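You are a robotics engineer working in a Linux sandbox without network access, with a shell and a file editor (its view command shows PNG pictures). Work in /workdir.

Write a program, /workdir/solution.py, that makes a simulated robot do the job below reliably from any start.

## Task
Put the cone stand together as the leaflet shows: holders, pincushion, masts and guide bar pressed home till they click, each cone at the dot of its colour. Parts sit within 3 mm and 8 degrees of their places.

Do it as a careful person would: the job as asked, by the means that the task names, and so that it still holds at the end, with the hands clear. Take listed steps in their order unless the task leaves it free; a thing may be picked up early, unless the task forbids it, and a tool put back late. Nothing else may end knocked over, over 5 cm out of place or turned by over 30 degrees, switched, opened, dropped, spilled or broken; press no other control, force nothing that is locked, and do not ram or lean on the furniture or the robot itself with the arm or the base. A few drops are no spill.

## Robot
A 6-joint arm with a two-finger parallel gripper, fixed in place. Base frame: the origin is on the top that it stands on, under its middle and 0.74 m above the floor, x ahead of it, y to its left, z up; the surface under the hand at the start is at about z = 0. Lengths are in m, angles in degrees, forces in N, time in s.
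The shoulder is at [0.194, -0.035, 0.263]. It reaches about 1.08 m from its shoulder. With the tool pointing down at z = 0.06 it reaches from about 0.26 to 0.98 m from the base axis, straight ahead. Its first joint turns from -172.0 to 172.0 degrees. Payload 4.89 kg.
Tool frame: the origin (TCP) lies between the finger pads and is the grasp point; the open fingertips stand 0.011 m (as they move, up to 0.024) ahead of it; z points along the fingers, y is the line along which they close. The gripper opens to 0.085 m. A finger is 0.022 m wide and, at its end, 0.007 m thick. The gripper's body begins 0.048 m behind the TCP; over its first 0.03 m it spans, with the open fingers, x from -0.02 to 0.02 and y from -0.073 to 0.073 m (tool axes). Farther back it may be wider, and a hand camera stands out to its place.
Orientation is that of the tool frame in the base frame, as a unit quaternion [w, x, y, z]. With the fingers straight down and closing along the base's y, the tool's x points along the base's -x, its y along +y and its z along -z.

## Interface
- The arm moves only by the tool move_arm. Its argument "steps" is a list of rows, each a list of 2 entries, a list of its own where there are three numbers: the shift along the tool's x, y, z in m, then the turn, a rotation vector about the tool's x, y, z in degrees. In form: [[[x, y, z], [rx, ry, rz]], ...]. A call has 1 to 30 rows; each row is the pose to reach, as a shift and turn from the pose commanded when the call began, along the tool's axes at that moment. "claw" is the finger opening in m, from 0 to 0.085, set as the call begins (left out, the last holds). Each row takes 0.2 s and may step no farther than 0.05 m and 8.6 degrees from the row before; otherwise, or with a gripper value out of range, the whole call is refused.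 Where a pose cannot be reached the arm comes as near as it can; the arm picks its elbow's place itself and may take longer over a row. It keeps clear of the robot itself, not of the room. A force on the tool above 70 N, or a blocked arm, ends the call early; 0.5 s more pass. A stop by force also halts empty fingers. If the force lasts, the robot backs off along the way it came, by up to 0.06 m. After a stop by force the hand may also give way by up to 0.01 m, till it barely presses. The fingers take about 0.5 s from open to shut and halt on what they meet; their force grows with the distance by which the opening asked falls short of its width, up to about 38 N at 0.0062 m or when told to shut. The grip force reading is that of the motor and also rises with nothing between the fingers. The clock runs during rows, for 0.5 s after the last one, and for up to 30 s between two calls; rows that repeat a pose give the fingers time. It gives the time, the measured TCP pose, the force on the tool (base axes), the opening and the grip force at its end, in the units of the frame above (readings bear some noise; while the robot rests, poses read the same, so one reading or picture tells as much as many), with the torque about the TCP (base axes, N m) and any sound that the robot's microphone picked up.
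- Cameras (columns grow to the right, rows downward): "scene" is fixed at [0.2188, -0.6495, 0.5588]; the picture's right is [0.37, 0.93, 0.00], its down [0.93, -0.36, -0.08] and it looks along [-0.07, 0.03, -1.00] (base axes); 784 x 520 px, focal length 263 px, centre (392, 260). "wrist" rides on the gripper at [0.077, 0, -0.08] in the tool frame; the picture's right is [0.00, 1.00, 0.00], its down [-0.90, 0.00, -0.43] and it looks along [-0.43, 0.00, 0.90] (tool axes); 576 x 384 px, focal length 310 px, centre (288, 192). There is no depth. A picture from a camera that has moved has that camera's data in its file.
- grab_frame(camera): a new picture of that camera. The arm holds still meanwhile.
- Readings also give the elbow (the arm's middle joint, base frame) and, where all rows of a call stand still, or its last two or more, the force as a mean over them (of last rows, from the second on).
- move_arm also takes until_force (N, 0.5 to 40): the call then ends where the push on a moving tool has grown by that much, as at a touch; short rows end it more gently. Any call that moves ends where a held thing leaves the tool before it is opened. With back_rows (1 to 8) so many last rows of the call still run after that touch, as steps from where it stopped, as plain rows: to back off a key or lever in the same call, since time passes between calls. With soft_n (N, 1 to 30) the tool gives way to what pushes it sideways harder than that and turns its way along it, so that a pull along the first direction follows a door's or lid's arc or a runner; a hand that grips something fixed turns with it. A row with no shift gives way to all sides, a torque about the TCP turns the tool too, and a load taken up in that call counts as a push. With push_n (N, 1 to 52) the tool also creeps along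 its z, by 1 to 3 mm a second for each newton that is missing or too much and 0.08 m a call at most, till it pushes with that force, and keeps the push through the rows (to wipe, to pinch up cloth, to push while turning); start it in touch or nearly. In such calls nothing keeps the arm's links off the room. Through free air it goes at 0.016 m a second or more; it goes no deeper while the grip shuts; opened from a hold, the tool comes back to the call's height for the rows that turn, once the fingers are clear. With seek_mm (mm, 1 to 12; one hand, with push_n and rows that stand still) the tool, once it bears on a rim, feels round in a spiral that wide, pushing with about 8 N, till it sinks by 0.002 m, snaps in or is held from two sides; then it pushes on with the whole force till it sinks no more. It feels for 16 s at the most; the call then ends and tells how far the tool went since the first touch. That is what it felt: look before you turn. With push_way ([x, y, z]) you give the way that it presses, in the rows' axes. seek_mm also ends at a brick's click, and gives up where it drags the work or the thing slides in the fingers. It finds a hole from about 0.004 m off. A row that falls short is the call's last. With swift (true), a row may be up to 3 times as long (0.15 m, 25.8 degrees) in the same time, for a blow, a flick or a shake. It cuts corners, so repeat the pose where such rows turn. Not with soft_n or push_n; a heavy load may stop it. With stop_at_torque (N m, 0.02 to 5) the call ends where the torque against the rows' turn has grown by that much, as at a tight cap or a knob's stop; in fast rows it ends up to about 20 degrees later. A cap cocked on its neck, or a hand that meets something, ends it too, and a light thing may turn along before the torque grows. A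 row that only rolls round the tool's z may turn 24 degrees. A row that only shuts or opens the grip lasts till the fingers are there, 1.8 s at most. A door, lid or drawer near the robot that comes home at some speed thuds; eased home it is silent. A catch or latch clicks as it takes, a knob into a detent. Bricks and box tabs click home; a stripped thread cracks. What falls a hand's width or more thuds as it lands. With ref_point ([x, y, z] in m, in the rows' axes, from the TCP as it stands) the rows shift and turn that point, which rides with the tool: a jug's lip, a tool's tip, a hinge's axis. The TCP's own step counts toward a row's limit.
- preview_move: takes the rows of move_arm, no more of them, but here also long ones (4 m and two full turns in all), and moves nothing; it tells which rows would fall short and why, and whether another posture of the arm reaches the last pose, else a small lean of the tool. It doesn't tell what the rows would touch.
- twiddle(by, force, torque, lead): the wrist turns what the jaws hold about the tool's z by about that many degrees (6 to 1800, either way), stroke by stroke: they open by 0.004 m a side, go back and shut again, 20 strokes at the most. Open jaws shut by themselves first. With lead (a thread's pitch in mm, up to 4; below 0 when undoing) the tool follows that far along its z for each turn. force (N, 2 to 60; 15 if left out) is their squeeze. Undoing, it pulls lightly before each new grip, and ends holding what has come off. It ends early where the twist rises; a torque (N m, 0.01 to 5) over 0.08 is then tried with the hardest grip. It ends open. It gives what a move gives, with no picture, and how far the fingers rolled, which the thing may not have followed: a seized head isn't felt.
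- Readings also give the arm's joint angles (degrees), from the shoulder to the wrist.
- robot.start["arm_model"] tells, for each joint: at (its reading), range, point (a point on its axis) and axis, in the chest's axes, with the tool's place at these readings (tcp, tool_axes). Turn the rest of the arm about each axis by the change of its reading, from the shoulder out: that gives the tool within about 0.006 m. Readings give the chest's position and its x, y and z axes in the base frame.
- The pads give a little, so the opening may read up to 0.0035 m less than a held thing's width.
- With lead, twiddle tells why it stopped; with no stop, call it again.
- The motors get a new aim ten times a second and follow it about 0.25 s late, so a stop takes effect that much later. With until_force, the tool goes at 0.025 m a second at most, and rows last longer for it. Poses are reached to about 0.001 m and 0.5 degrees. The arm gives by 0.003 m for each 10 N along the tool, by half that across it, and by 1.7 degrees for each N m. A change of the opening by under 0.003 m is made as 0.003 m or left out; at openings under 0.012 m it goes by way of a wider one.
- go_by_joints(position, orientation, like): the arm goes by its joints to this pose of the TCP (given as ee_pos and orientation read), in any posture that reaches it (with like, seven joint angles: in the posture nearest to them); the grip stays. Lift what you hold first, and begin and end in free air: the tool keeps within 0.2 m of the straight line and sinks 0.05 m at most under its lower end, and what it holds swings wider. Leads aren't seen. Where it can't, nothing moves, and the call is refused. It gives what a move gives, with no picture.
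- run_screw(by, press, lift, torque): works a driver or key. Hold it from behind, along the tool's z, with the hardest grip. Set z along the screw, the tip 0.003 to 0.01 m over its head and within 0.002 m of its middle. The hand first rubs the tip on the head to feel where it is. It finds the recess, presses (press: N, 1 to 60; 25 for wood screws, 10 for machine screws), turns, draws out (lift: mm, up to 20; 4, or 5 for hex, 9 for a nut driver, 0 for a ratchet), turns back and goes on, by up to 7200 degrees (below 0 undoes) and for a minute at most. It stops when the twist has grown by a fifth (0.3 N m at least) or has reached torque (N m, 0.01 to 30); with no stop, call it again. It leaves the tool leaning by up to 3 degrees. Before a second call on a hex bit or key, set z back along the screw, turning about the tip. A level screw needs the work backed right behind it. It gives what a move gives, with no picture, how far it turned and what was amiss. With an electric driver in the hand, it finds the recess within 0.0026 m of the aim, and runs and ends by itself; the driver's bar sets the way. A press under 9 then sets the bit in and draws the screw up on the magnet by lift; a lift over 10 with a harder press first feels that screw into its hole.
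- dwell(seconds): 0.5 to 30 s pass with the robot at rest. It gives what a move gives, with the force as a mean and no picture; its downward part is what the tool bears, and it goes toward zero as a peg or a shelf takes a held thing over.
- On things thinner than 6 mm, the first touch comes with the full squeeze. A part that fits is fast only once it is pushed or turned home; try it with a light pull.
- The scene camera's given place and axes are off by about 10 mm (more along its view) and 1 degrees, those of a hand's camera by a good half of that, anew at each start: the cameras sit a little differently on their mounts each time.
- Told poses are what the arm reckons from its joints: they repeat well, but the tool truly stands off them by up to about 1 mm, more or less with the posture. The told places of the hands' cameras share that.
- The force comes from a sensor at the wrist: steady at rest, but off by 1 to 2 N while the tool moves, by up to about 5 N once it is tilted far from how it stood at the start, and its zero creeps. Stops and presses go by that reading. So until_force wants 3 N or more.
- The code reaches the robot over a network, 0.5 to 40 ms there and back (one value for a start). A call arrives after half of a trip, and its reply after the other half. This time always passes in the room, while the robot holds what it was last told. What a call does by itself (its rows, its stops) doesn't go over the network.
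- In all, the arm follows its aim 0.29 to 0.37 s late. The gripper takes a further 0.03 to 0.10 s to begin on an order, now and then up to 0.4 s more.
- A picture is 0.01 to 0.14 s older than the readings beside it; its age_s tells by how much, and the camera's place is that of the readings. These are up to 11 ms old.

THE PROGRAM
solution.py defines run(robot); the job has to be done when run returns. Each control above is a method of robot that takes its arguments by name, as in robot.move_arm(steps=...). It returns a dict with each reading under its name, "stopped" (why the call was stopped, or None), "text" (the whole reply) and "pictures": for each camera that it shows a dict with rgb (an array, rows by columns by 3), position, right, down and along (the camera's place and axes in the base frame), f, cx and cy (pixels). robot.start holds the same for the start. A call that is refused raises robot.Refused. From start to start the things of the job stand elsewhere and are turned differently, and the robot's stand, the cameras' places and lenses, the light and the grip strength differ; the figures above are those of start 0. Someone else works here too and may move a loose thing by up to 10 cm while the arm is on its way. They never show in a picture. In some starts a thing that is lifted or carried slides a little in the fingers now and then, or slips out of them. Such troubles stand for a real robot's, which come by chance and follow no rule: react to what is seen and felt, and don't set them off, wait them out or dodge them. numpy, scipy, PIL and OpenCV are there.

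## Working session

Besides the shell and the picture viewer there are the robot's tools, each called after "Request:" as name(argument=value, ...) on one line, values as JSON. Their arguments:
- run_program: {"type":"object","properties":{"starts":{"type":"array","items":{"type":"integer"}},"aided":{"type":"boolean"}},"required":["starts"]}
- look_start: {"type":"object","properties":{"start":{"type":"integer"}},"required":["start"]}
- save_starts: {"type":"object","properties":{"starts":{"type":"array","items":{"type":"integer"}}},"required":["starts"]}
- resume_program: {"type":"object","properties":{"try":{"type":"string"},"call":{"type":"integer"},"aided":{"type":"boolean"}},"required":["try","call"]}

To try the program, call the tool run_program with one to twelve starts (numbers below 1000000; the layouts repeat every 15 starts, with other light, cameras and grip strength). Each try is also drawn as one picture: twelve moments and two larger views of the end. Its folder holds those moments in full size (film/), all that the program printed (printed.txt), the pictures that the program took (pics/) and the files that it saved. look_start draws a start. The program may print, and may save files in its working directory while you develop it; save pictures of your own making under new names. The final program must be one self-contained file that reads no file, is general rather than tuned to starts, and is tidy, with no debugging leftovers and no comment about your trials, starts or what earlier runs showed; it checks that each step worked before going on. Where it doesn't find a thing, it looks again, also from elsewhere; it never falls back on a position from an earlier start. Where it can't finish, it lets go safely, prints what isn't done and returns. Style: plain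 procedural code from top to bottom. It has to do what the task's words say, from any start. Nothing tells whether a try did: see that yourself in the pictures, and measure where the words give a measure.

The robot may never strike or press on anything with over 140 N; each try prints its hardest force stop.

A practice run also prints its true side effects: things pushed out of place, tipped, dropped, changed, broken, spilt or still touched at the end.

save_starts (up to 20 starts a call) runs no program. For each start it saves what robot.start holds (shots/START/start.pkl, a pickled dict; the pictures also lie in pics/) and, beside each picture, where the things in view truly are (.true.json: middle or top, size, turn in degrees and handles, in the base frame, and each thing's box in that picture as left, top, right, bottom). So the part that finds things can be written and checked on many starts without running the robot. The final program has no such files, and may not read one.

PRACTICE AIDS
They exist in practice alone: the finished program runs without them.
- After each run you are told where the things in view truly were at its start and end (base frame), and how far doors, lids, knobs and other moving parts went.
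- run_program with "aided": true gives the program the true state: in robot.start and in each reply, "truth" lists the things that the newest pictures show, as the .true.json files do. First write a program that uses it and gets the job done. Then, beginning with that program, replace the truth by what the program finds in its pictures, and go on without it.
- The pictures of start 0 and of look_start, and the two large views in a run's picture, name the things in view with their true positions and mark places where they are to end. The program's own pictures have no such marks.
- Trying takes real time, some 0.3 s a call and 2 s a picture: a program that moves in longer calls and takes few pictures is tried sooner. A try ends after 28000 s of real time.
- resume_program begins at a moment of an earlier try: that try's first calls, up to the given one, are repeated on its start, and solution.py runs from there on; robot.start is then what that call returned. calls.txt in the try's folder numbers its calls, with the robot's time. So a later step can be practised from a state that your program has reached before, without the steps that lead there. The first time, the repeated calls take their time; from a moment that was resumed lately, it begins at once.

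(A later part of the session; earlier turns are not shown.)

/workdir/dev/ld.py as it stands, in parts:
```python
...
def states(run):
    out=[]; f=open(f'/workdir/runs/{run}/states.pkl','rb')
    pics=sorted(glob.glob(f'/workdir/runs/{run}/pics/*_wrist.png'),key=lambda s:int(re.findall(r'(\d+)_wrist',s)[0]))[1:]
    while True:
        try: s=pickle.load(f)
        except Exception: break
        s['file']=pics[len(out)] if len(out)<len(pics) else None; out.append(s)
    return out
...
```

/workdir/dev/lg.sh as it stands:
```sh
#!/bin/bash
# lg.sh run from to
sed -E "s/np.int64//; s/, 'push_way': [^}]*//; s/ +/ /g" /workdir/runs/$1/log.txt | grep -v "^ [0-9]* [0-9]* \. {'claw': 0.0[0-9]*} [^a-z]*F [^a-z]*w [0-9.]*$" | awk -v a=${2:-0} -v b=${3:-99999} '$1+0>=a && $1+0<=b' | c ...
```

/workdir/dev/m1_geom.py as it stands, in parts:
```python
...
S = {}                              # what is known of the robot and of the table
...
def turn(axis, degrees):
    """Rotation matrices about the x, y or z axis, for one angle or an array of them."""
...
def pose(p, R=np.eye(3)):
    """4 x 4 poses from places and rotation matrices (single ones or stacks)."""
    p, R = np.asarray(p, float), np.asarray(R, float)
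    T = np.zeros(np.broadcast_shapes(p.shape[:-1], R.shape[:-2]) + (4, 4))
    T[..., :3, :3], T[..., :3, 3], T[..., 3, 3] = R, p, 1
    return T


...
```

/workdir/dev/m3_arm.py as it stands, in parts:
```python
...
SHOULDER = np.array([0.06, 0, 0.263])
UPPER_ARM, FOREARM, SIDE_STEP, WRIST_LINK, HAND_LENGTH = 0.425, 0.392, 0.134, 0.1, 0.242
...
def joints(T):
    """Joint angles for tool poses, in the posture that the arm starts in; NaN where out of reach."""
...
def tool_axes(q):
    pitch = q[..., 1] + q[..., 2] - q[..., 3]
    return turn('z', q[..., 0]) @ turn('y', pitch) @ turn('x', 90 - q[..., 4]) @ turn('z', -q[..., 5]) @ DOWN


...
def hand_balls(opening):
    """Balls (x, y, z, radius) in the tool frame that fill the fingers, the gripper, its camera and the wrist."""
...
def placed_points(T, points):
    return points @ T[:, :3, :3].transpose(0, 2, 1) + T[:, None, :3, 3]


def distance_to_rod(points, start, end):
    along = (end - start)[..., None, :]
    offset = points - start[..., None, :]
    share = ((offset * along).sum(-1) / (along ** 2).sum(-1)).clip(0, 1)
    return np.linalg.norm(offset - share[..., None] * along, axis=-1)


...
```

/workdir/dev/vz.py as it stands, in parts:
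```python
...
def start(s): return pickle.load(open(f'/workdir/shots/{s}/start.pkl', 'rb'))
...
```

```bash
cd /workdir/dev && cat m8*.py dbg.py v1.py mkres.py p4.py; sed -n '/^def guesses/,/^def tilt_of/p' m4_vision.py | head -16; ls ../runs | tail -20; ls -la ../runs/020_start28
```

```text
# ---------------------------------------------------------------- the job

def begin(robot):
    S.clear()
    S.update(robot=robot, held=None, sounds=[], stops=[], blocked=[], overhang=OVERHANG, calibrated=False, rng=np.random.default_rng(1))
    note(robot.start)
    S['mount'] = S['told mount'] = inverse(S['at']) @ camera_pose(robot.start['pictures']['wrist'])
    S['first view'] = as_view(robot.start['pictures']['wrist'], OPEN)
    kinds = [dict(name=name, shape=name) for name in ('robot stand', 'leaflet', 'base')] + [dict(name='board', shape='cone board')] * 2
    kinds += [dict(name=f'{colour} cone', shape='cone', colour=colour) for colour in CONE_COLOURS]
    kinds += [dict(name=name, shape=name) for name in ['pincushion', 'lower mast', 'upper mast'] + ['holder'] * 4 + ['guide bar']]
    S['things'] = [dict(kind, T=None, failures=0, moves=0) for kind in kinds]
    named('robot stand')['T'] = np.eye(4)


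def move_aside(part, leeway):
    """Take a part to a free spot, and turn it toward upright. Tells whether there was a way to."""
    grip = grip_for_moving(part, leeway)
    if grip:
        take(part, *grip)
        put_down(part)
        part['moves'] += 1
    return bool(grip)


def advance(part):
    """Bring a loose part a step nearer to its seat: put it in, or set it up for a better grip, or make room around it."""
    study(part)
    if seat_under(part) is not None:
        return make_fast(part, seat_under(part), len(S['sounds']))
    for leeway in (0, 0.05, 0.15):      # how much farther than usual the arm may reach past the table's edge
        grip = grip_for_seat(part, leeway)
        if grip:
            take(part, *grip)
            return put_in(part)
        if part['moves'] < 3 and move_aside(part, leeway):
            return
        neighbour = in_the_way(part, grip_for_moving if part['moves'] < 3 else grip_for_seat, leeway)
        if neighbour and neighbour['moves'] < 3:
            study(neighbour)
            if move_aside(neighbour, leeway):
                return
    if tilt_of(part['T']) > 20:
        shove(part)
    raise Trouble(f"the {part['name']} could not be gripped where it was")


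def recover():
    """After trouble: put down what is still held, or look for it where it fell."""
    part = S['held']
    for by_touch in (False, False, True, True):
        if S['held']:
            part.update(seen=S['at'][:3, 3] * [1, 1, 0], moves=0)
            with contextlib.suppress(Trouble):
                if S['width'] < EMPTY:
                    S['held'] = None
                elif by_touch or part['turned']:
                    put_down_by_touch(part)
                else:
                    put_down(part)
    if S['held']:
        with contextlib.suppress(Trouble):
            feel(shifted(S['at'], -apply(S['at'], load_points())[:, 2].min() * UP), 4, 0.004)
            let_go(S['width'] + 0.016)
        S['held'] = None
    if part and part['T'] is None:
        with contextlib.suppress(Trouble):
            study(part)


def assemble():
    """Put the loose parts in, in the leaflet's order. Tells whether all went in."""
    for shape in PARTS:
        for _ in range(50):
            waiting = [part for part in loose_parts() if part['shape'] == shape and part['failures'] < 8]
            if not waiting:
                break
            part = min(waiting, key=lambda part: (int(part['failures']), part['T'] is None, part['T'] is not None and tilt_of(part['T']) > 5))
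            try:
                advance(part)
            except Trouble as trouble:
                print(f'Trying again: {trouble}.')
                part['failures'] += 0.3 if S['width'] < EMPTY and S['held'] else 1
                part['moves'] = min(part['moves'], 2)
                recover()
                if int(part['failures']) == 5:      # it may have been mistaken for something else: search the whole table
                    part['T'] = None
                    part.pop('seen', None)
        if any(part['shape'] == shape for part in loose_parts()):
            return False
    return True


def all_there():
    """Look the finished stand over. Parts that are not seen in their places count as loose again."""
    views = check_base()
    for part in [thing for thing in S['things'] if 'seat' in thing and thing['shape'] == 'cone']:
        if not in_place(part, views) and not in_place(part, views_of(part)):
            del part['seat'], part['sure']
    return not loose_parts()


def stand_clear():
    """Lift the hand away from everything."""
    for height in (0.1, 0.05):
        if visit(shifted(S['at'], UP * height)):
            break


def run(robot):
    begin(robot)
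    learnt = False
    for _ in range(4):
        try:
            if not learnt:
                learn_table(as_view(robot.start['pictures']['scene']))
                learnt = True
            if not assemble() or all_there():
                break
        except Trouble as trouble:
            print(f'Trying again: {trouble}.')
    with contextlib.suppress(Trouble):
        stand_clear()
    left = [part['name'] for part in S['things'] if part['shape'] in PARTS and not part.get('sure')]
    print(f"Not done: {', '.join(left)}." if left else 'The cone stand is put together.')


# ======================= DEBUG WRAPPER (practice only)
import pickle, time as _time, sys as _sys
np.set_printoptions(suppress=True, linewidth=220, precision=4)
_log = open('log.txt', 'w', buffering=1); _st = open('states.pkl', 'wb'); _D = dict(call=0, truth=[], t=0, depth=0)
def L(*a): print('%4d %5.0f ' % (_D['call'], _D['t']) + '  ' * _D['depth'], *a, file=_log)
def _tname(t): return {'holder': 'cone holder', 'cone': t.get('colour', '') + ' overlock', 'base': 'stand base'}.get(t['shape'], t['shape'])
def _cmp(t, T=None):
    T = t['T'] if T is None else T
    if T is None: return 'T=None'
    m = apply(T, bounds(t['shape'])[1]); s = 'at %s tilt %.0f' % (np.round(m, 3), tilt_of(T))
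    c = [u for u in _D['truth'] if _tname(t) in u['name']]
    if not c: return s
    u = min(c, key=lambda u: np.linalg.norm(m - u['centre']))
    s += ' err %s tilt %.1f/%d' % (np.round((m - u['centre']) * 1000, 1), tilt_of(T), u['tilt'])
    if not is_round(t['shape']): s += ' yaw %.1f' % ((heading(T[:3, 0]) - u['yaw'] + 90) % 180 - 90)
    return s
class _Spy:
    def __init__(s, r): s.r = r; s.start = r.start; s.Refused = r.Refused
    def __getattr__(s, name):
        def call(**k):
            r = getattr(s.r, name)(**k); _D['call'] += 1; _D['t'] = r.get('time_s', _D['t'])
            if name == 'grab_frame':
                _D['truth'] = r.get('truth') or []
                pickle.dump(dict(call=_D['call'], mount=S['mount'], told=S['told mount'], width=S['width'], mat=S.get('mat'), table=(S.get('table'), S.get('table box')), things=S['things'], held=S['held'], truth=_D['truth'], cal=S['calibrated'],
                                 where=[f.f_code.co_name for f in _frames()], pic={k: v for k, v in r['pictures']['wrist'].items() if k != 'rgb'}), _st); _st.flush()
            else:
                o = {a: round(float(b), 4) for a, b in k.items() if a not in ('steps', 'push_way')}
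                extra = [l[:150] for l in r['text'].split('\n') if l.startswith(('heard', 'out of', 'the tool went', 'stopped'))]
                if o or extra: L('.', o, np.round(r['ee_pos'], 4), 'F', np.round(r['wrist_force'], 1), 'w', r['grip_width'], *[e.replace('the force on the tool changed by as much as was asked', 'touch').split('; the commanded')[0] for e in extra])
            return r
        return call
def _frames():
    f = _sys._getframe()
    while f:
        if not f.f_code.co_name.startswith(('_', 'call', 'wrapped', '<')): yield f
        f = f.f_back
def _wrap(name, pre=None, post=None):
    f = globals()[name]
    def wrapped(*a, **k):
        if pre: L(name, pre(*a))
        _D['depth'] += 1
        try: r = f(*a, **k)
        except Trouble as e:
            if not hasattr(e, 'told'): e.told = 1; L('TROUBLE in', name, e)
            raise
        finally: _D['depth'] -= 1
        if post: L(name, '->', post(r, *a))
        return r
    globals()[name] = wrapped
_nm = lambda p, *a: p['name']
_tl = lambda T: round(angle(T[:3, 2], -UP))
_wrap('advance', lambda p: '==== %s (failures %d)' % (p['name'], p['failures']))
_wrap('study', None, lambda r, p: p['name'] + ' ' + _cmp(p))
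_wrap('survey', lambda *a: str(a))
_wrap('measure_base', None, lambda r, v: _cmp(named('base')) + ' marks %.2f' % support(named('base'), r, ['marks']) + ' mount %s' % ((S['mount'] - S['told mount'])[:3, 3] * 1000))
_wrap('learn_table', None, lambda r, v: str(S['dots']) + ''.join('\n            %-12s %s' % (t['name'], _cmp(t).split(' err')[0]) for t in S['things'][1:]))
_wrap('take', lambda p, T, G, w, o: '%s tool tilt %d at %s open %.3f gap %.1f excess %.0f q %s' % (p['name'], _tl(T @ G), np.round(apply(G, UP * fingertip(w)) * 1000), o, 1000 * clearance(T @ G, o, [p])[0], 1000 * excess(T @ G, o)[0], np.round(joints(T @ G))))
_wrap('put_in', _nm, lambda r, p: 'done')
_wrap('put_down', _nm, lambda r, p, *a: _cmp(p).split(' err')[0])
_wrap('press', _nm)
_wrap('line_up', None, lambda r, p: 'home %s tilt %d' % (r[1][:3, 3], _tl(r[1])))
_wrap('in_place', None, lambda r, p, v: '%s %s support %.2f' % (p['name'], r, support(p, v)) + ' ' + _cmp(p))
_wrap('base_stayed', None, lambda r, v: '%s %s' % (r, _cmp(named('base'))) + ' xy %s' % (named('base')['T'][:2, 3] * 1000))
_wrap('recover', lambda: '')
_wrap('put_down_by_touch', _nm)
_wrap('check_base', lambda: '')
_wrap('in_the_way', None, lambda r, p, f, l: '%s %s %s' % (r and r['name'], f.__name__, l))
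_wrap('all_there', None, lambda r: r)
_check_grip = check_grip
def check_grip(view):
    p = S['held']; g = p['grip']; _check_grip(view); d = p['grip'] @ inverse(g); c = bounds(p['shape'])[1]
    v = dict(view, clear=clear_of_fingers(view, S['width']), maps={})
    L('check_grip shift', np.round((apply(p['grip'], c) - apply(g, c)) * 1000, 1), 'turn', np.round(np.degrees(to_rotvec(d[:3, :3])), 1), 'support %.2f' % support(dict(p, T=view['tool'] @ p['grip']), [v]), _cmp(p, view['tool'] @ p['grip']))
_run = run
def run(robot):
    t0 = _time.process_time()
    _run(_Spy(robot))
    print('calls', _D['call'], 'robot time', _D['t'], 'cpu %.0f' % (_time.process_time() - t0))
exec(open('ld.py').read())
def draw(v, things, box=None, sc=2):
    im=cv2.resize(v['rgb'].astype(np.uint8),None,fx=sc,fy=sc,interpolation=cv2.INTER_CUBIC)
    for t,col in things:
        for c,p,n in outline(v,t,t['T'],('solids','marks')):
            for u in project(v,apply(t['T'],p)): cv2.circle(im,tuple(np.rint((u+0.5)*sc-0.5).astype(int).tolist()),1,col,-1)
    if box: im=im[box[1]*sc:box[3]*sc,box[0]*sc:box[2]*sc]
    return im
def at(run,call): return [s for s in states(run) if s['call']==call][0]
if __name__=='__main__':
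    ims=[]
    for run,call in (('013_start2',331),('013_start6',503),('013_start2',372),('013_start0',562),('013_start0',612)):
        s=at(run,call); v=use(s); p=S['held']
        ims.append(draw(v,[(dict(p,T=v['tool']@p['grip']),(255,0,0))],(188,60,388,330)))
    Image.fromarray(np.hstack(ims)).save('/tmp/a.png')
# mkres.py RUN CALL body.py -> /tmp/res.py : experiment that starts with the state at that grab_frame call
import sys
exec(open('v1.py').read().split("if __name__")[0])
s=at(sys.argv[1],int(sys.argv[2])); s.pop('file'); s.pop('truth')
dots=eval(re.findall(r"learn_table -> (\(.*\))",open(f'/workdir/runs/{sys.argv[1]}/log.txt').read())[0])
open('/tmp/res.py','w').write(f'''
def run(robot):
    s = pickle.loads({pickle.dumps(s)!r})
    R = _Spy(robot); _D['call'] = s['call']
    S.clear(); S.update(robot=R, mount=s['mount'], width=s['width'], mat=s['mat'], table=s['table'][0], things=s['things'], held=s['held'], calibrated=True,
        rng=np.random.default_rng(0), sounds=[], stops=[], blocked=[], overhang=OVERHANG, dots={dots!r})
    S['told mount'] = s['told']; S['table box'] = s['table'][1]
    S['first view'] = as_view(R.grab_frame(camera='wrist')['pictures']['wrist'], OPEN); note(R.dwell(seconds=0.5))
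'''+''.join('    '+l for l in open(sys.argv[3])))
import sys; A=sys.argv[1:]; sys.argv=sys.argv[:1]
exec(open('p1.py').read().split("if __name__")[0])
_fw=free_way
def free_way(end):
    t0=time.time(); w=_fw(end)
    if not w or time.time()-t0>2:
        ends=np.array([S['at'],end]); print('   way',bool(w),'%.1fs'%(time.time()-t0),ends[:,:3,3].tolist() and ends[:,:3,3].round(3).tolist(),joints(ends).round().tolist(),clearance(ends,S['width'],[S['held']],load_points()),excess(ends,S['width']),flush=True)
        if not w: raise SystemExit
    return w
_bg=best_grip
def best_grip(part,*a):
    t0=time.time(); g=_bg(part,*a)
    if time.time()-t0>3 or not g: print('   grip',part['name'],bool(g),a[-1],'%.1fs'%(time.time()-t0),flush=True)
    return g
for s in map(int,A):
    R = setup(s, s); t0 = time.time(); print('start', s,flush=True)
    import os
    if os.environ.get('FALL'):
        for n,(a,b) in (('lower mast',(90,0)),('upper mast',(0,90) if s%2 else (90,0)),('guide bar',(90,0))):
            p=named(n); p['seen']=middle(p); spot=spare_places(p,middle(p))[0][-1,:3,3]*[1,1,0]
            p['T']=shifted(resting(n,turn('z',37*s+len(n)*50)@turn('x',a)@turn('y',b)),spot)
        for t in S['things']:
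            if t['shape'] in ('holder','cone','pincushion'): t['seat']=pose(free_seats(t)[0]); t['T']=named('base')['T']@t['seat']
    try: assemble()
    except SystemExit: pass
    print('   left', [p['name'] for p in loose_parts()], 'calls', R.calls, 'rows', R.rows, 'worst %.0f'%(1000*R.worst), R.where, '%.0f s' % (time.time() - t0),flush=True)
def guesses(thing, views, spot):
    """Try the thing's rests in all headings around a spot; the best of each rest as (score, pose)."""
    shape = thing['shape']
    grain, radius = grain_of(shape), bounds(shape)[2]
    span = grain * (3 if shape in PARTS else 12 if shape == 'leaflet' else 5)
    around = grid([-span, -span], [span, span], grain).reshape(-1, 3)
    shifts = np.vstack([around + UP * lift for lift in ((0, 0.008, 0.02) if shape in PARTS else [0])])
    best = []
    for about_x, about_y in RESTS[shape]:
        upright = about_x % 180 == 0 and about_y % 180 == 0
        sweep = 1 if upright and is_round(shape) else 180 if upright else 360
        tried = []
        for yaw in np.arange(0, sweep, np.degrees(1.8 * grain / radius)):
            T = shifted(resting(shape, turn('z', yaw) @ turn('x', about_x) @ turn('y', about_y)), spot * [1, 1, 0])
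            total, count = np.zeros(len(shifts)), np.zeros(len(shifts))
            for view in views:
017_start7
017_start8
017_start9
018_start7
019_start7
020_start15
020_start16
020_start17
020_start18
020_start19
020_start21
020_start22
020_start25
020_start26
020_start27
020_start28
020_start29
021_start15
022_start15
023_start15
total 4028
drwxr-xr-x  2 agent agent    4096 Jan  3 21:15 .
drwxr-xr-x 60 agent agent    4096 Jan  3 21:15 ..
-rw-r--r--  1 agent agent   21819 Jan  1  1970 calls.txt
-rw-r--r--  1 agent agent 1594097 Jan  1  1970 film.png
-rw-r--r--  1 agent agent   45674 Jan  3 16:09 log.txt
-rw-r--r--  1 agent agent    1407 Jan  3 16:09 printed.txt
-rw-r--r--  1 agent agent   86339 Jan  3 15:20 solution.py
-rw-r--r--  1 agent agent 2349873 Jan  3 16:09 states.pkl
```

```bash
cd /workdir/dev && ls ../runs | tr '\n' ' '; find ../runs -name 'pics' | head; ls ../shots | tr '\n' ' '; ls ../shots/0 ../shots/0/pics; cat ld.py; sed -n 1,80p p1.py; for r in 25 27 28 29; do echo == $r; cat ../runs/020_start$r/printed.txt | cut -c1-200; done
```

```text
002_start1 003_start0 004_start0 005_start1 006_start1 007_start0 007_start1 007_start14 008_start0 008_start1 008_start12 008_start13 008_start14 008_start3 008_start6 008_start7 009_start0 010_start0 011_start0 012_start2 013_start0 013_start1 013_start2 013_start6 014_start0 015_start2 016_start0 016_start1 016_start2 016_start6 017_start10 017_start11 017_start12 017_start13 017_start14 017_start3 017_start4 017_start5 017_start7 017_start8 017_start9 018_start7 019_start7 020_start15 020_start16 020_start17 020_start18 020_start19 020_start21 020_start22 020_start25 020_start26 020_start27 020_start28 020_start29 021_start15 022_start15 023_start15 ../runs/002_start1/pics
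../runs/014_start0/pics
0 1 10 11 12 13 14 2 3 4 5 6 7 8 9 ../shots/0:
pics
start.pkl

../shots/0/pics:
000_scene.json
000_scene.png
000_scene.true.json
000_wrist.json
000_wrist.png
000_wrist.true.json
import sys, pickle, glob, re, time
sys.path.insert(0,'/workdir')
import numpy as np
np.set_printoptions(suppress=True, linewidth=200, precision=4)
exec(open('/workdir/final.py').read())
from PIL import Image
def states(run):
    out=[]; f=open(f'/workdir/runs/{run}/states.pkl','rb')
    pics=sorted(glob.glob(f'/workdir/runs/{run}/pics/*_wrist.png'),key=lambda s:int(re.findall(r'(\d+)_wrist',s)[0]))[1:]
    while True:
        try: s=pickle.load(f)
        except Exception: break
        s['file']=pics[len(out)] if len(out)<len(pics) else None; out.append(s)
    return out
def use(s, keep=False):
    import copy
    s=copy.deepcopy(s)
    S.update(mount=s['mount'],width=s['width'],mat=s['mat'],table=s['table'][0],things=s['things'],held=s['held'],calibrated=s['cal'],rng=np.random.default_rng(0),sounds=[],stops=[],blocked=[],overhang=OVERHANG,dots=CONE_COLOURS)
    S['told mount']=s['told']; S['table box']=s['table'][1]
    v=view_of(s); S['at']=v['tool']; S['first view']=dict(v,clear=clear_of_fingers(v,OPEN))
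    return v
def view_of(s):
    return as_view(dict(s['pic'],rgb=np.array(Image.open(s['file']).convert('RGB'))),s['width'])
from vz import *
import time, sys, glob
for f in sorted(glob.glob('/workdir/dev/m[1-8]_*.py')): exec(open(f).read())
np.set_printoptions(suppress=True, linewidth=200, precision=3)
class Fake:
    class Refused(Exception): pass
    def __init__(s, st): s.start = st; s.T = None; s.w = 0.085; s.calls = 0; s.rows = 0; s.worst = 0; s.where = ''
    def move_arm(s, steps, claw=None, **o):
        T0 = S['at']; prev = T0; s.calls += 1; s.rows += len(steps); assert 1 <= len(steps) <= 30
        for sh, rv in steps:
            T = T0 @ pose(sh, from_rotvec(np.radians(rv)))
            d = np.linalg.norm(T[:3, 3] - prev[:3, 3]); a = np.degrees(np.linalg.norm(to_rotvec(prev[:3, :3].T @ T[:3, :3])))
            if d > 0.05 or a > 8.6: raise s.Refused('row %.3f %.1f' % (d, a))
            if not in_reach(T): print('   OUT', joints(T))
            e = excess(T, s.w)[0]
            if e > s.worst: s.worst = e; s.where = (s.calls, T[:3, 3].round(2).tolist(), joints(T).round().tolist())
            prev = T
        if 'until_force' in o and S.get('stop') is not None and T[2, 3] < S['stop']: T = shifted(T, UP * (S['stop'] - T[2, 3]))
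        if claw is not None: s.w = claw if claw > 0 or not S.get('gw') else S.pop('gw')
        q = Rotation.from_matrix(T[:3, :3]).as_quat()
        return dict(ee_pos=T[:3, 3], orientation=[q[3], *q[:3]], grip_width=s.w, stopped=None, text='heard: snap' if o.get('push_n', 0) > 15 else '')
def truth(s):
    th = {}
    for c in ('scene', 'wrist'):
        for t in json.load(open(f'/workdir/shots/{s}/pics/000_{c}.true.json'))['things']: th[(t['name'], tuple(t['centre']))] = t
    return list(th.values())
def tname(t): return {'holder': 'cone holder', 'cone': t.get('colour', '') + ' overlock', 'base': 'stand base'}.get(t['shape'], t['shape'])
def setup(s, seed):
    rng = np.random.default_rng(seed); st = start(s); R = Fake(st); begin(R); S['calibrated'] = True; S['dots'] = CONE_COLOURS
    sc = as_view(st['pictures']['scene']); S['mat'] = mat_hue([sc]); note_table([sc])
    if s in STARTS:
        d = data(s); V = [as_view(l['pic'], l['width']) for l in d['log'][:8]]; S['mat'] = mat_hue(V); note_table(V)
    else:
        d = data(1 if s == 11 else 0); V = [as_view(l['pic'], l['width']) for l in d['log'][:8]]; S['mat'] = mat_hue(V); note_table(V)
    tr = truth(s); ref = truth(1 if s in (1, 11) else 0)
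    for t in S['things'][1:]:
        if t['name'] == 'board': continue
        c = [u for u in tr if tname(t) in u['name']] or [u for u in ref if tname(t) in u['name']]
        u = c[0]
        if u in tr: tr.remove(u)
        Rm = turn('z', rng.uniform(0, 360) if u['tilt'] else u['yaw']) @ turn('y', u['tilt'])
        if t['shape'] == 'leaflet': Rm = turn('z', u['yaw']) @ turn('x', 63)
        t['T'] = pose(np.array(u['centre']) - Rm @ bounds(t['shape'])[1], Rm)
    b1, b2 = [t for t in S['things'] if t['name'] == 'board']; bar = named('guide bar')['T']
    b2['shape'] = 'mast board'; out = bar[:3, 1] * np.sign(bar[:3, 1] @ (middle(named('lower mast')) - bar[:3, 3]))
    b2['T'] = pose((bar[:3, 3] + out * 0.09) * [1, 1, 0], bar[:3, :3])
    b1['T'] = pose([0.26, -0.765, 0], turn('z', 90)) if s not in (1, 11) else pose([0.18, 0.29, 0])
    return R
study = lambda part: part.update(seen=middle(part))
look = lambda: None
check_grip = lambda v: None
base_stayed = lambda v: True
in_place = lambda p, v: True
fit = lambda *a, **k: None
support = lambda *a: 1
_take, _put_in, _put_down = take, put_in, put_down
def tl(T): return round(angle(T[:3, 2], -UP))
def take(part, T, G, width, opening):
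    S['gw'] = width; P = T @ G
    S['line'] = '%-11s t%3d pick %2d roll %2d gap %4.1f ex %.0f at %s op %.0f' % (part['name'], tilt_of(T), tl(P), np.degrees(np.arcsin(abs(P[2, 1]))), 1000 * min(clearance(P, o, [part])[0] for o in (width, opening)), 1000 * excess(P, opening)[0], np.round(apply(G, UP * fingertip(width)) * 1000), (opening - width) * 500)
    _take(part, T, G, width, opening)
_let_go = let_go
def let_go(o):
    if S['held']:
        g = 1000 * clearance(S['at'], o, [])[0]
        if VERB or g < 9 or 'ex 0' not in S['line'] or excess(S['at'], o)[0] > 0 or tl(S['at']) > 0 or 'pick  0' not in S['line']: print('  ', S['line'], '-> %2d gap %.1f ex %.0f tilt %d' % (tl(S['at']), g, 1000 * excess(S['at'], o)[0], tilt_of(S['at'] @ S['held']['grip'])))
    held = S['held']; S['stop'] = None; _let_go(o)
    if held and S.pop('down', 0): held['T'] = shifted(held['T'], 0.004 * UP)
_line_up, _press = line_up, press
def line_up(part):
    seat, home = _line_up(part); S['stop'] = home[2, 3] + (0.028 if part['shape'] == 'holder' else 0.001); return seat, home
def press(part, since): S['sounds'].append('snap')
check_base = lambda: None
def put_down(*a):
    S['down'] = 1; _put_down(*a)
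VERB = False
if __name__ == '__main__':
  for s in [int(a) for a in sys.argv[1:]] or range(15):
    R = setup(s, s); t0 = time.time(); print('start', s)
    assemble(); stand_clear()
== 25
Trying again: the holder is not where it was.
Trying again: the holder cannot be found.
Trying again: the holder cannot be found.
Trying again: there is no way to get at the holder.
Not done: red cone, yellow cone, green cone, blue cone, pincushion, lower mast, upper mast, holder, guide bar.
calls 315 robot time 699.7 cpu 72
== 27
Trying again: the marks on the base were not made out.
Trying again: a dot on the base was not seen.
Trying again: something is in the way where the holder was to be left.
Trying again: the holder slipped out of the fingers.
Trying again: the holder slipped out of the fingers.
Trying again: the holder slipped out of the fingers.
The cone stand is put together.
calls 569 robot time 1283.9 cpu 128
== 28
Trying again: the holder could not be gripped where it was.
Trying again: the holder is not where it was.
Trying again: the holder could not be gripped where it was.
Trying again: the holder could not be gripped where it was.
Trying again: the holder could not be gripped where it was.
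Trying again: the holder could not be gripped where it was.
Trying again: the holder is not where it was.
Trying again: the holder is not where it was.
Trying again: the holder could not be gripped where it was.
Trying again: the holder could not be gripped where it was.
Trying again: the holder could not be gripped where it was.
Trying again: the holder could not be gripped where it was.
Trying again: the holder could not be gripped where it was.
Trying again: the holder could not be gripped where it was.
Trying again: the holder could not be gripped where it was.
Trying again: the holder could not be gripped where it was.
Trying again: the holder is not where it was.
Trying again: the holder could not be gripped where it was.
Trying again: the holder slipped out of the fingers.
Trying again: the holder could not be gripped where it was.
Trying again: the holder slipped out of the fingers.
Trying again: the holder is not where it was.
Not done: red cone, yellow cone, green cone, blue cone, pincushion, lower mast, upper mast, holder, holder, holder, holder, guide bar.
calls 987 robot time 2689.2 cpu 662
== 29
Trying again: the holder is not where it was.
The cone stand is put together.
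calls 648 robot time 1531.7 cpu 212
```

```bash
cd /workdir/dev && ./lg.sh 020_start25 0 9999 170 | grep -v "^ [0-9]* [0-9]* \. " | head -120
```

```text
 0 0 survey ()
 33 72 measure_base -> at [ 0.303 -0.423 0.042] tilt 0 err [-0.4 -1.3 0. ] tilt 0.0/0 yaw 0.0 marks 0.95 mount [-2.9749 -1.8289 10.1333]
 33 72 learn_table -> ('red', 'yellow', 'green', 'blue')
 leaflet at [ 0.009 -0.481 0.133] tilt 63
 base at [ 0.303 -0.423 0.042] tilt 0
 board at [ 0.259 -0.766 0.005] tilt 0
 board at [ 0.26 -0.196 0.01 ] tilt 0
 red cone at [ 0.159 -0.718 0.057] tilt 0
 yellow cone at [ 0.234 -0.814 0.058] tilt 0
 green cone at [ 0.076 -0.924 0.021] tilt 100
 blue cone at [ 0.234 -0.718 0.057] tilt 0
 pincushion at [ 0.345 -0.196 0.029] tilt 0
 lower mast at [ 0.245 -0.256 0.055] tilt 0
 upper mast at [ 0.245 -0.136 0.047] tilt 0
 holder at [ 0.359 -0.832 0.03 ] tilt 0
 holder at [ 0.297 -0.7 0.031] tilt 0
 holder at [ 0.292 -0.889 0.018] tilt 84
 holder at [ 0.359 -0.7 0.031] tilt 0
 guide bar at [ 0.17 -0.196 0.023] tilt 0
 33 72 advance ==== holder (failures 0)
 38 111 study -> holder at [ 0.36 -0.832 0.031] tilt 0 err [-0.4 -0.7 -0.1] tilt 0.0/0
 38 111 take holder tool tilt 0 at [ 0. 0. 12.] open 0.049 gap 28.4 excess 0 q [-79. 70. 37. 108. 90. -30.]
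 44 123 put_in holder
 46 130 check_grip shift [0.2 0. 1.3] turn [0. 0.3 0. ] support 0.54 at [ 0.402 -0.456 0.131] tilt 0 err [ 1.1 -1. -0.7] tilt 0.5/0
 46 130 base_stayed -> True at [ 0.303 -0.423 0.042] tilt 0 err [-0.1 -1.2 0. ] tilt 0.0/0 yaw 0.0 xy [ 302.9011 -423.2041]
 47 132 line_up -> home [ 0.4036 -0.456 0.0585] tilt 0
 61 153 put_in -> done
 61 153 advance ==== holder (failures 0)
 66 163 study -> holder at [ 0.298 -0.7 0.031] tilt 0 err [-0.3 -1.4 -0.4] tilt 0.0/0
 66 163 take holder tool tilt 0 at [ 0. 0. 12.] open 0.049 gap 20.3 excess 0 q [-82. 50. 80. 130. 90. 61.]
 72 175 put_in holder
 74 181 check_grip shift [-0.1 0.1 -0.1] turn [-0.1 -0.1 0. ] support 0.46 at [ 0.266 -0.44 0.132] tilt 0 err [-0.7 -1.1 -0.7] tilt 0.4/0
 74 181 base_stayed -> True at [ 0.303 -0.423 0.042] tilt 0 err [-0.4 -1. 0. ] tilt 0.0/0 yaw 0.0 xy [ 302.6139 -423.0404]
 75 184 line_up -> home [ 0.266 -0.4413 0.0571] tilt 0
 88 202 put_in -> done
 88 202 advance ==== holder (failures 0)
 93 213 study -> holder at [ 0.36 -0.7 0.031] tilt 0 err [-0.4 -0.9 -0.2] tilt 0.0/0
 93 213 take holder tool tilt 0 at [ 0. 0. 12.] open 0.049 gap 28.2 excess 0 q [-77. 52. 75. 127. 90. 148.]
 99 224 put_in holder
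 101 230 check_grip shift [-0.3 0. 0.8] turn [-0.2 -0.6 -0. ] support 0.48 at [ 0.335 -0.448 0.133] tilt 1 err [ 0.7 -0.9 0.6] tilt 0.7/0
 101 230 base_stayed -> True at [ 0.303 -0.423 0.042] tilt 0 err [-0.1 -1. 0. ] tilt 0.0/0 yaw -0.0 xy [ 302.8682 -422.9631]
 102 232 line_up -> home [ 0.335 -0.4485 0.058 ] tilt 1
 111 246 put_in -> done
 111 246 advance ==== holder (failures 0)
 117 263 study -> holder at [ 0.292 -0.888 0.019] tilt 83 err [ 0.4 -0.1 0.3] tilt 83.0/84
 117 263 take holder tool tilt 23 at [-2. 0. 21.] open 0.049 gap 5.0 excess 0 q [-84. 65. 58. 147. 87. -6.]
 120 268 TROUBLE in take the holder is not where it was
 120 268 recover 
 120 268 advance ==== holder (failures 1)
 125 277 survey (array([ 0.2924, -0.8881, 0.0193]), 0.16, 4)
 133 291 base_stayed -> True at [ 0.303 -0.423 0.042] tilt 0 err [-0.1 -1. 0. ] tilt 0.0/0 yaw -0.0 xy [ 302.8682 -422.9631]
 133 291 survey (array([ 0.2924, -0.8881, 0.0193]), 0.3, 4)
 141 308 base_stayed -> True at [ 0.303 -0.423 0.042] tilt 0 err [-0.1 -1. 0. ] tilt 0.0/0 yaw -0.0 xy [ 302.8682 -422.9631]
 145 316 survey (None, 1.3, 10)
 167 372 base_stayed -> True at [ 0.303 -0.423 0.042] tilt 0 err [-0.1 -1. 0. ] tilt 0.0/0 yaw -0.0 xy [ 302.8682 -422.9631]
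 167 372 survey (None, 1.3, 10)
 187 412 base_stayed -> True at [ 0.303 -0.423 0.042] tilt 0 err [-0.1 -1. 0. ] tilt 0.0/0 yaw -0.0 xy [ 302.8682 -422.9631]
 187 412 TROUBLE in study the holder cannot be found
 187 412 recover 
 187 412 advance ==== holder (failures 4)
 187 412 survey (array([ 0.0397, -0.9116, 0.019 ]), 0.16, 4)
 195 432 base_stayed -> True at [ 0.303 -0.423 0.042] tilt 0 err [-0.1 -1. 0. ] tilt 0.0/0 yaw -0.0 xy [ 302.8682 -422.9631]
 195 432 survey (array([ 0.0397, -0.9116, 0.019 ]), 0.3, 4)
 203 448 base_stayed -> True at [ 0.303 -0.423 0.042] tilt 0 err [-0.1 -1.3 0. ] tilt 0.0/0 yaw 0.0 xy [ 302.8555 -423.2745]
 203 448 survey (None, 1.3, 10)
 225 500 base_stayed -> True at [ 0.302 -0.423 0.042] tilt 0 err [-0.5 -1.3 0. ] tilt 0.0/0 yaw -0.0 xy [ 302.4787 -423.3023]
 230 513 survey (None, 1.3, 10)
 252 563 base_stayed -> True at [ 0.302 -0.423 0.042] tilt 0 err [-0.5 -1.3 0. ] tilt 0.0/0 yaw -0.0 xy [ 302.4787 -423.3023]
 252 563 TROUBLE in study the holder cannot be found
 252 563 recover 
 252 563 advance ==== holder (failures 7)
 252 563 survey (array([ 0.1872, -0.9854, 0.0141]), 0.16, 4)
 261 581 base_stayed -> True at [ 0.303 -0.423 0.042] tilt 0 err [-0.4 -1. 0. ] tilt 0.0/0 yaw -0.0 xy [ 302.5821 -423.0176]
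 261 581 survey (array([ 0.1872, -0.9854, 0.0141]), 0.3, 4)
 269 596 base_stayed -> True at [ 0.303 -0.423 0.042] tilt 0 err [ 0.3 -1.2 0. ] tilt 0.0/0 yaw 0.0 xy [ 303.2523 -423.1559]
 269 596 survey (None, 1.3, 10)
 289 634 base_stayed -> True at [ 0.303 -0.423 0.042] tilt 0 err [ 0.3 -1.2 0. ] tilt 0.0/0 yaw 0.0 xy [ 303.2523 -423.1559]
 289 634 survey (None, 1.3, 10)
 309 672 base_stayed -> True at [ 0.303 -0.423 0.042] tilt 0 err [-0.2 -1.3 0. ] tilt 0.0/0 yaw 0.0 xy [ 302.8434 -423.3324]
 314 687 study -> holder at [ 0.069 -0.667 0.012] tilt 97 err [-197.4 -226.8 -32. ] tilt 97.3/0
 314 687 in_the_way -> None grip_for_moving 0
 314 687 in_the_way -> None grip_for_moving 0.05
 314 687 in_the_way -> None grip_for_moving 0.15
 314 687 TROUBLE in advance there is no way to get at the holder
 314 687 recover 
```

```bash
cd /workdir/dev && cat > /tmp/a.py <<'E'
exec(open('ld.py').read())
for s in states('020_start25'):
    if s['call']>110 and s['call']<150:
        print(s['call'],s['where'][:3],[(u['centre'],u['tilt']) for u in s['truth'] if 'holder' in u['name'] and u['centre'][1]<-0.6])
E
python3 /tmp/a.py; tail -5 ../runs/020_start25/log.txt
```

```text
114 ['look', 'close_views', 'views_of'] [([0.292, -0.888, 0.019], 84)]
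117 ['look', 'close_views', 'views_of'] [([0.292, -0.888, 0.019], 84)]
120 ['look', 'take', 'move_aside'] [([0.265, -0.917, 0.015], 98)]
123 ['look', 'close_views', 'views_of'] [([0.891, -1.067, -0.725], 99)]
125 ['look', 'close_views', 'views_of'] [([0.886, -1.256, -0.725], 99)]
127 ['look', 'survey', 'study'] [([0.886, -1.256, -0.725], 99)]
129 ['look', 'survey', 'study'] [([0.886, -1.256, -0.725], 99)]
131 ['look', 'survey', 'study'] [([0.886, -1.256, -0.725], 99)]
133 ['look', 'survey', 'study'] [([0.886, -1.256, -0.725], 99)]
135 ['look', 'survey', 'study'] [([0.886, -1.256, -0.725], 99)]
137 ['look', 'survey', 'study'] [([0.886, -1.256, -0.725], 99)]
139 ['look', 'survey', 'study'] [([0.886, -1.256, -0.725], 99)]
141 ['look', 'survey', 'study'] [([0.886, -1.256, -0.725], 99)]
143 ['look', 'close_views', 'views_of'] [([0.886, -1.256, -0.725], 99)]
145 ['look', 'close_views', 'views_of'] [([0.886, -1.256, -0.725], 99)]
147 ['look', 'survey', 'study'] [([0.886, -1.256, -0.725], 99)]
149 ['look', 'survey', 'study'] [([0.886, -1.256, -0.725], 99)]
 314   687    in_the_way -> None grip_for_moving 0
 314   687    in_the_way -> None grip_for_moving 0.05
 314   687    in_the_way -> None grip_for_moving 0.15
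 314   687    TROUBLE in advance there is no way to get at the holder
 314   687  recover 
```

View /workdir/runs/020_start25/film.png

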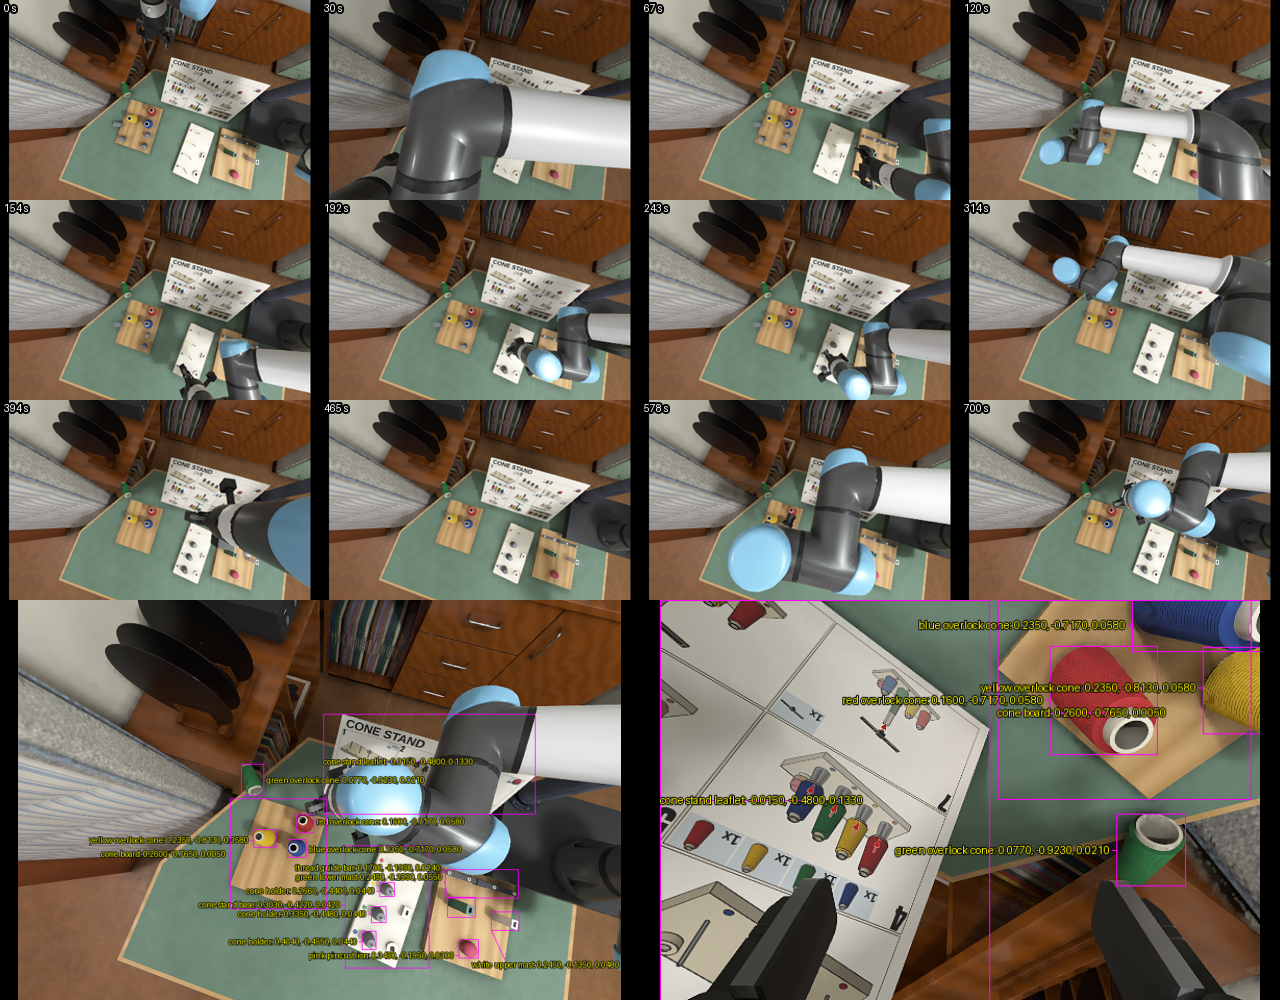

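```bash
cd /workdir/dev && sed -n '115,126p' ../runs/020_start25/calls.txt | cut -c1-200; cat > /workdir/solution.py <<'E'
def run(robot):
    print(robot.start['ee_pos'], robot.start['time_s'])
    for k in range(10):
        r = robot.grab_frame(camera='scene')
        print([(u['centre'],u['tilt']) for u in r['truth'] if 'holder' in u['name'] and u['centre'][1]<-0.6])
        r = robot.dwell(seconds=0.5)
        print(r['time_s'], r['ee_pos'], [l for l in r['text'].split('\n') if 'heard' in l])
E
```

```text
115 258.5 s move_arm
116 263.4 s move_arm
117 263.4 s grab_frame
118 266.2 s move_arm
119 268.1 s move_arm
120 268.1 s grab_frame
121 269.2 s move_arm
122 271.4 s move_arm
123 271.4 s grab_frame
124 277.3 s move_arm
125 277.3 s grab_frame
126 281.3 s move_arm
```

Request:
resume_program(try="020_start25", call=119, aided=true)

```text
start 25: the program ran to its end; ended at 278 s after 20 calls; force stops 0; side effects: none; picture: runs/024_start25/film.png
truly, at the start (base frame, m): cone stand base middle [0.303, -0.422, 0.042], turned -6.0 degrees; red overlock cone middle [0.16, -0.717, 0.058], turned 180.0 degrees; yellow overlock cone middle [0.235, -0.813, 0.058], turned 180.0 degrees; green overlock cone middle [0.077, -0.923, 0.021], turned -66.0 degrees; blue overlock cone middle [0.235, -0.717, 0.058], turned 180.0 degrees; cone holder middle [0.36, -0.831, 0.031], turned 180.0 degrees; cone holder middle [0.36, -0.699, 0.031], turned 180.0 degrees; cone holder middle [0.293, -0.888, 0.019], turned -82.0 degrees; cone holder middle [0.298, -0.699, 0.031], turned 180.0 degrees; green lower mast middle [0.245, -0.255, 0.055], turned 180.0 degrees; white upper mast middle [0.245, -0.135, 0.048], turned 180.0 degrees; thread guide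 bar middle [0.17, -0.195, 0.024], turned 90.0 degrees; pink pincushion middle [0.345, -0.195, 0.03], turned 180.0 degrees; cone stand leaflet middle [-0.015, -0.48, 0.133], turned 90.0 degrees; vinyl record middle [-0.113, -1.14, 0.168], turned 180.0 degrees; vinyl record middle [-0.058, -1.14, 0.168], turned 180.0 degrees
truly, at the end (base frame, m): cone stand base middle [0.303, -0.422, 0.042], turned -6.0 degrees; yellow overlock cone middle [0.235, -0.813, 0.058], turned 180.0 degrees; green overlock cone middle [0.077, -0.923, 0.021], turned -66.0 degrees; cone holder middle [0.404, -0.455, 0.044], turned -172.0 degrees; cone holder middle [0.335, -0.448, 0.044], turned -170.0 degrees; cone holder middle [0.266, -0.44, 0.044], turned 178.0 degrees; green lower mast middle [0.245, -0.255, 0.055], turned 180.0 degrees; white upper mast middle [0.245, -0.135, 0.048], turned 180.0 degrees; thread guide bar middle [0.17, -0.195, 0.024], turned 90.0 degrees; pink pincushion middle [0.345, -0.195, 0.03], turned 180.0 degrees; cone board middle [0.26, -0.765, 0.005], turned 90.0 degrees
[0.2851, -0.854, 0.103] 268.1
[([0.265, -0.917, 0.015], 98)]
269.1 [0.2852, -0.854, 0.1029] ['heard: thud']
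[([0.489, -1.175, -0.718], 97)]
270.1 [0.2852, -0.854, 0.1029] []
[([0.908, -1.249, -0.725], 99)]
271.1 [0.2852, -0.854, 0.1029] []
[([0.932, -1.087, -0.725], 99)]
272.1 [0.2852, -0.854, 0.1029] []
[([0.792, -1.103, -0.725], 99)]
273.1 [0.2852, -0.854, 0.1029] []
[([0.787, -1.211, -0.725], 99)]
274.2 [0.2852, -0.854, 0.1029] []
[([0.847, -1.255, -0.725], 99)]
275.2 [0.2852, -0.854, 0.1029] []
[([0.883, -1.256, -0.725], 99)]
276.2 [0.2852, -0.854, 0.1029] []
[([0.886, -1.256, -0.725], 99)]
277.2 [0.2852, -0.854, 0.1029] []
[([0.886, -1.256, -0.725], 99)]
278.2 [0.2852, -0.854, 0.1029] []
```

```bash
cd /workdir/dev && cat > fk.py <<'E'
def fk(q):
    q=np.asarray(q,float); plane=turn('z',q[...,0]); side=plane[...,:,1]
    upper=(plane@turn('y',q[...,1]))[...,:,2]; fore=(plane@turn('y',q[...,1]+q[...,2]))[...,:,2]
    link=(plane@turn('y',q[...,1]+q[...,2]-q[...,3]))[...,:,0]; R=tool_axes(q)
    return pose(SHOULDER+UPPER_ARM*upper+FOREARM*fore+SIDE_STEP*side+WRIST_LINK*link+HAND_LENGTH*R[...,:,2],R)
def wgap(T,opening=0.085):
    T=T.reshape(-1,4,4); q = joints(T)
    plane = turn('z', q[:, 0])
    side, upper = plane[:, :, 1], (plane @ turn('y', q[:, 1]))[:, :, 2]
    link = (plane @ turn('y', q[:, 1] + q[:, 2] - q[:, 3]))[:, :, 0]
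    balls = hand_balls(opening); balls=balls[balls[:,3]<0.04]
    hand, radii = placed_points(T, balls[:, :3]), balls[:, 3]
    second = T[:, :3, 3] - HAND_LENGTH * T[:, :3, 2] - WRIST_LINK * link
    first, elbow = second - 0.127 * side, SHOULDER + UPPER_ARM * upper + 0.007 * side
    d=np.array([distance_to_rod(hand,a,b)-radii for a,b in ((first-0.02*side,first+0.095*side),(first,elbow))])
    return d.min(2).T, d.argmin(2).T-len(balls)
E
cat > /tmp/a.py <<'E'
exec(open('ld.py').read()); exec(open('fk.py').read())
s=states('020_start15')[20]; S['mount']=s['mount']; print(S['mount'][:3,3])
for q in ([-39,56,100,172,153,-109],[-39,56,100,172,155,-139],[-39,56,100,172,155,-79],[-39,56,100,172,161,-169],[-39,56,100,172,161,-49],[-39,56,100,163,153,-109],[-39,56,100,172,140,-109],[-39,56,100,172,130,-109],[-39,56,100,172,90,-109],[-39,56,100,172,90,-169],[-39,56,100,172,90,0]):
    T=fk(q); print(q, joints(T).round(), *wgap(T))
E
python3 /tmp/a.py; cat ../runs/023_start15/printed.txt | cut -c1-400 | head -30
```

```text
[ 0.0811  0.0013 -0.0789]
[-39, 56, 100, 172, 153, -109] [ -39.   56.  100.  172.  153. -109.] [[0.0549 0.0584]] [[-50 -50]]
[-39, 56, 100, 172, 155, -139] [ -39.   56.  100.  172.  155. -139.] [[0.0528 0.0595]] [[-55 -55]]
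[-39, 56, 100, 172, 155, -79] [-39.  56. 100. 172. 155. -79.] [[0.0609 0.0681]] [[-3 -3]]
[-39, 56, 100, 172, 161, -169] [ -39.   56.  100.  172.  161. -169.] [[0.0502 0.0503]] [[-1 -1]]
[-39, 56, 100, 172, 161, -49] [-39.  56. 100. 172. 161. -49.] [[0.0203 0.0292]] [[-3 -3]]
[-39, 56, 100, 163, 153, -109] [ -39.   56.  100.  163.  153. -109.] [[0.0549 0.0584]] [[-50 -50]]
[-39, 56, 100, 172, 140, -109] [ -39.   56.  100.  172.  140. -109.] [[0.0816 0.0819]] [[-50 -50]]
[-39, 56, 100, 172, 130, -109] [ -39.   56.  100.  172.  130. -109.] [[0.1016 0.1019]] [[-50 -50]]
[-39, 56, 100, 172, 90, -109] [ -39.   56.  100.  172.   90. -109.] [[0.1453 0.174 ]] [[-1 -3]]
[-39, 56, 100, 172, 90, -169] [ -39.   56.  100.  172.   90. -169.] [[0.1234 0.1704]] [[-1 -1]]
[-39, 56, 100, 172, 90, 0] [-39.  56. 100. 172.  90.  -0.] [[0.1251 0.1685]] [[-3 -3]]
```

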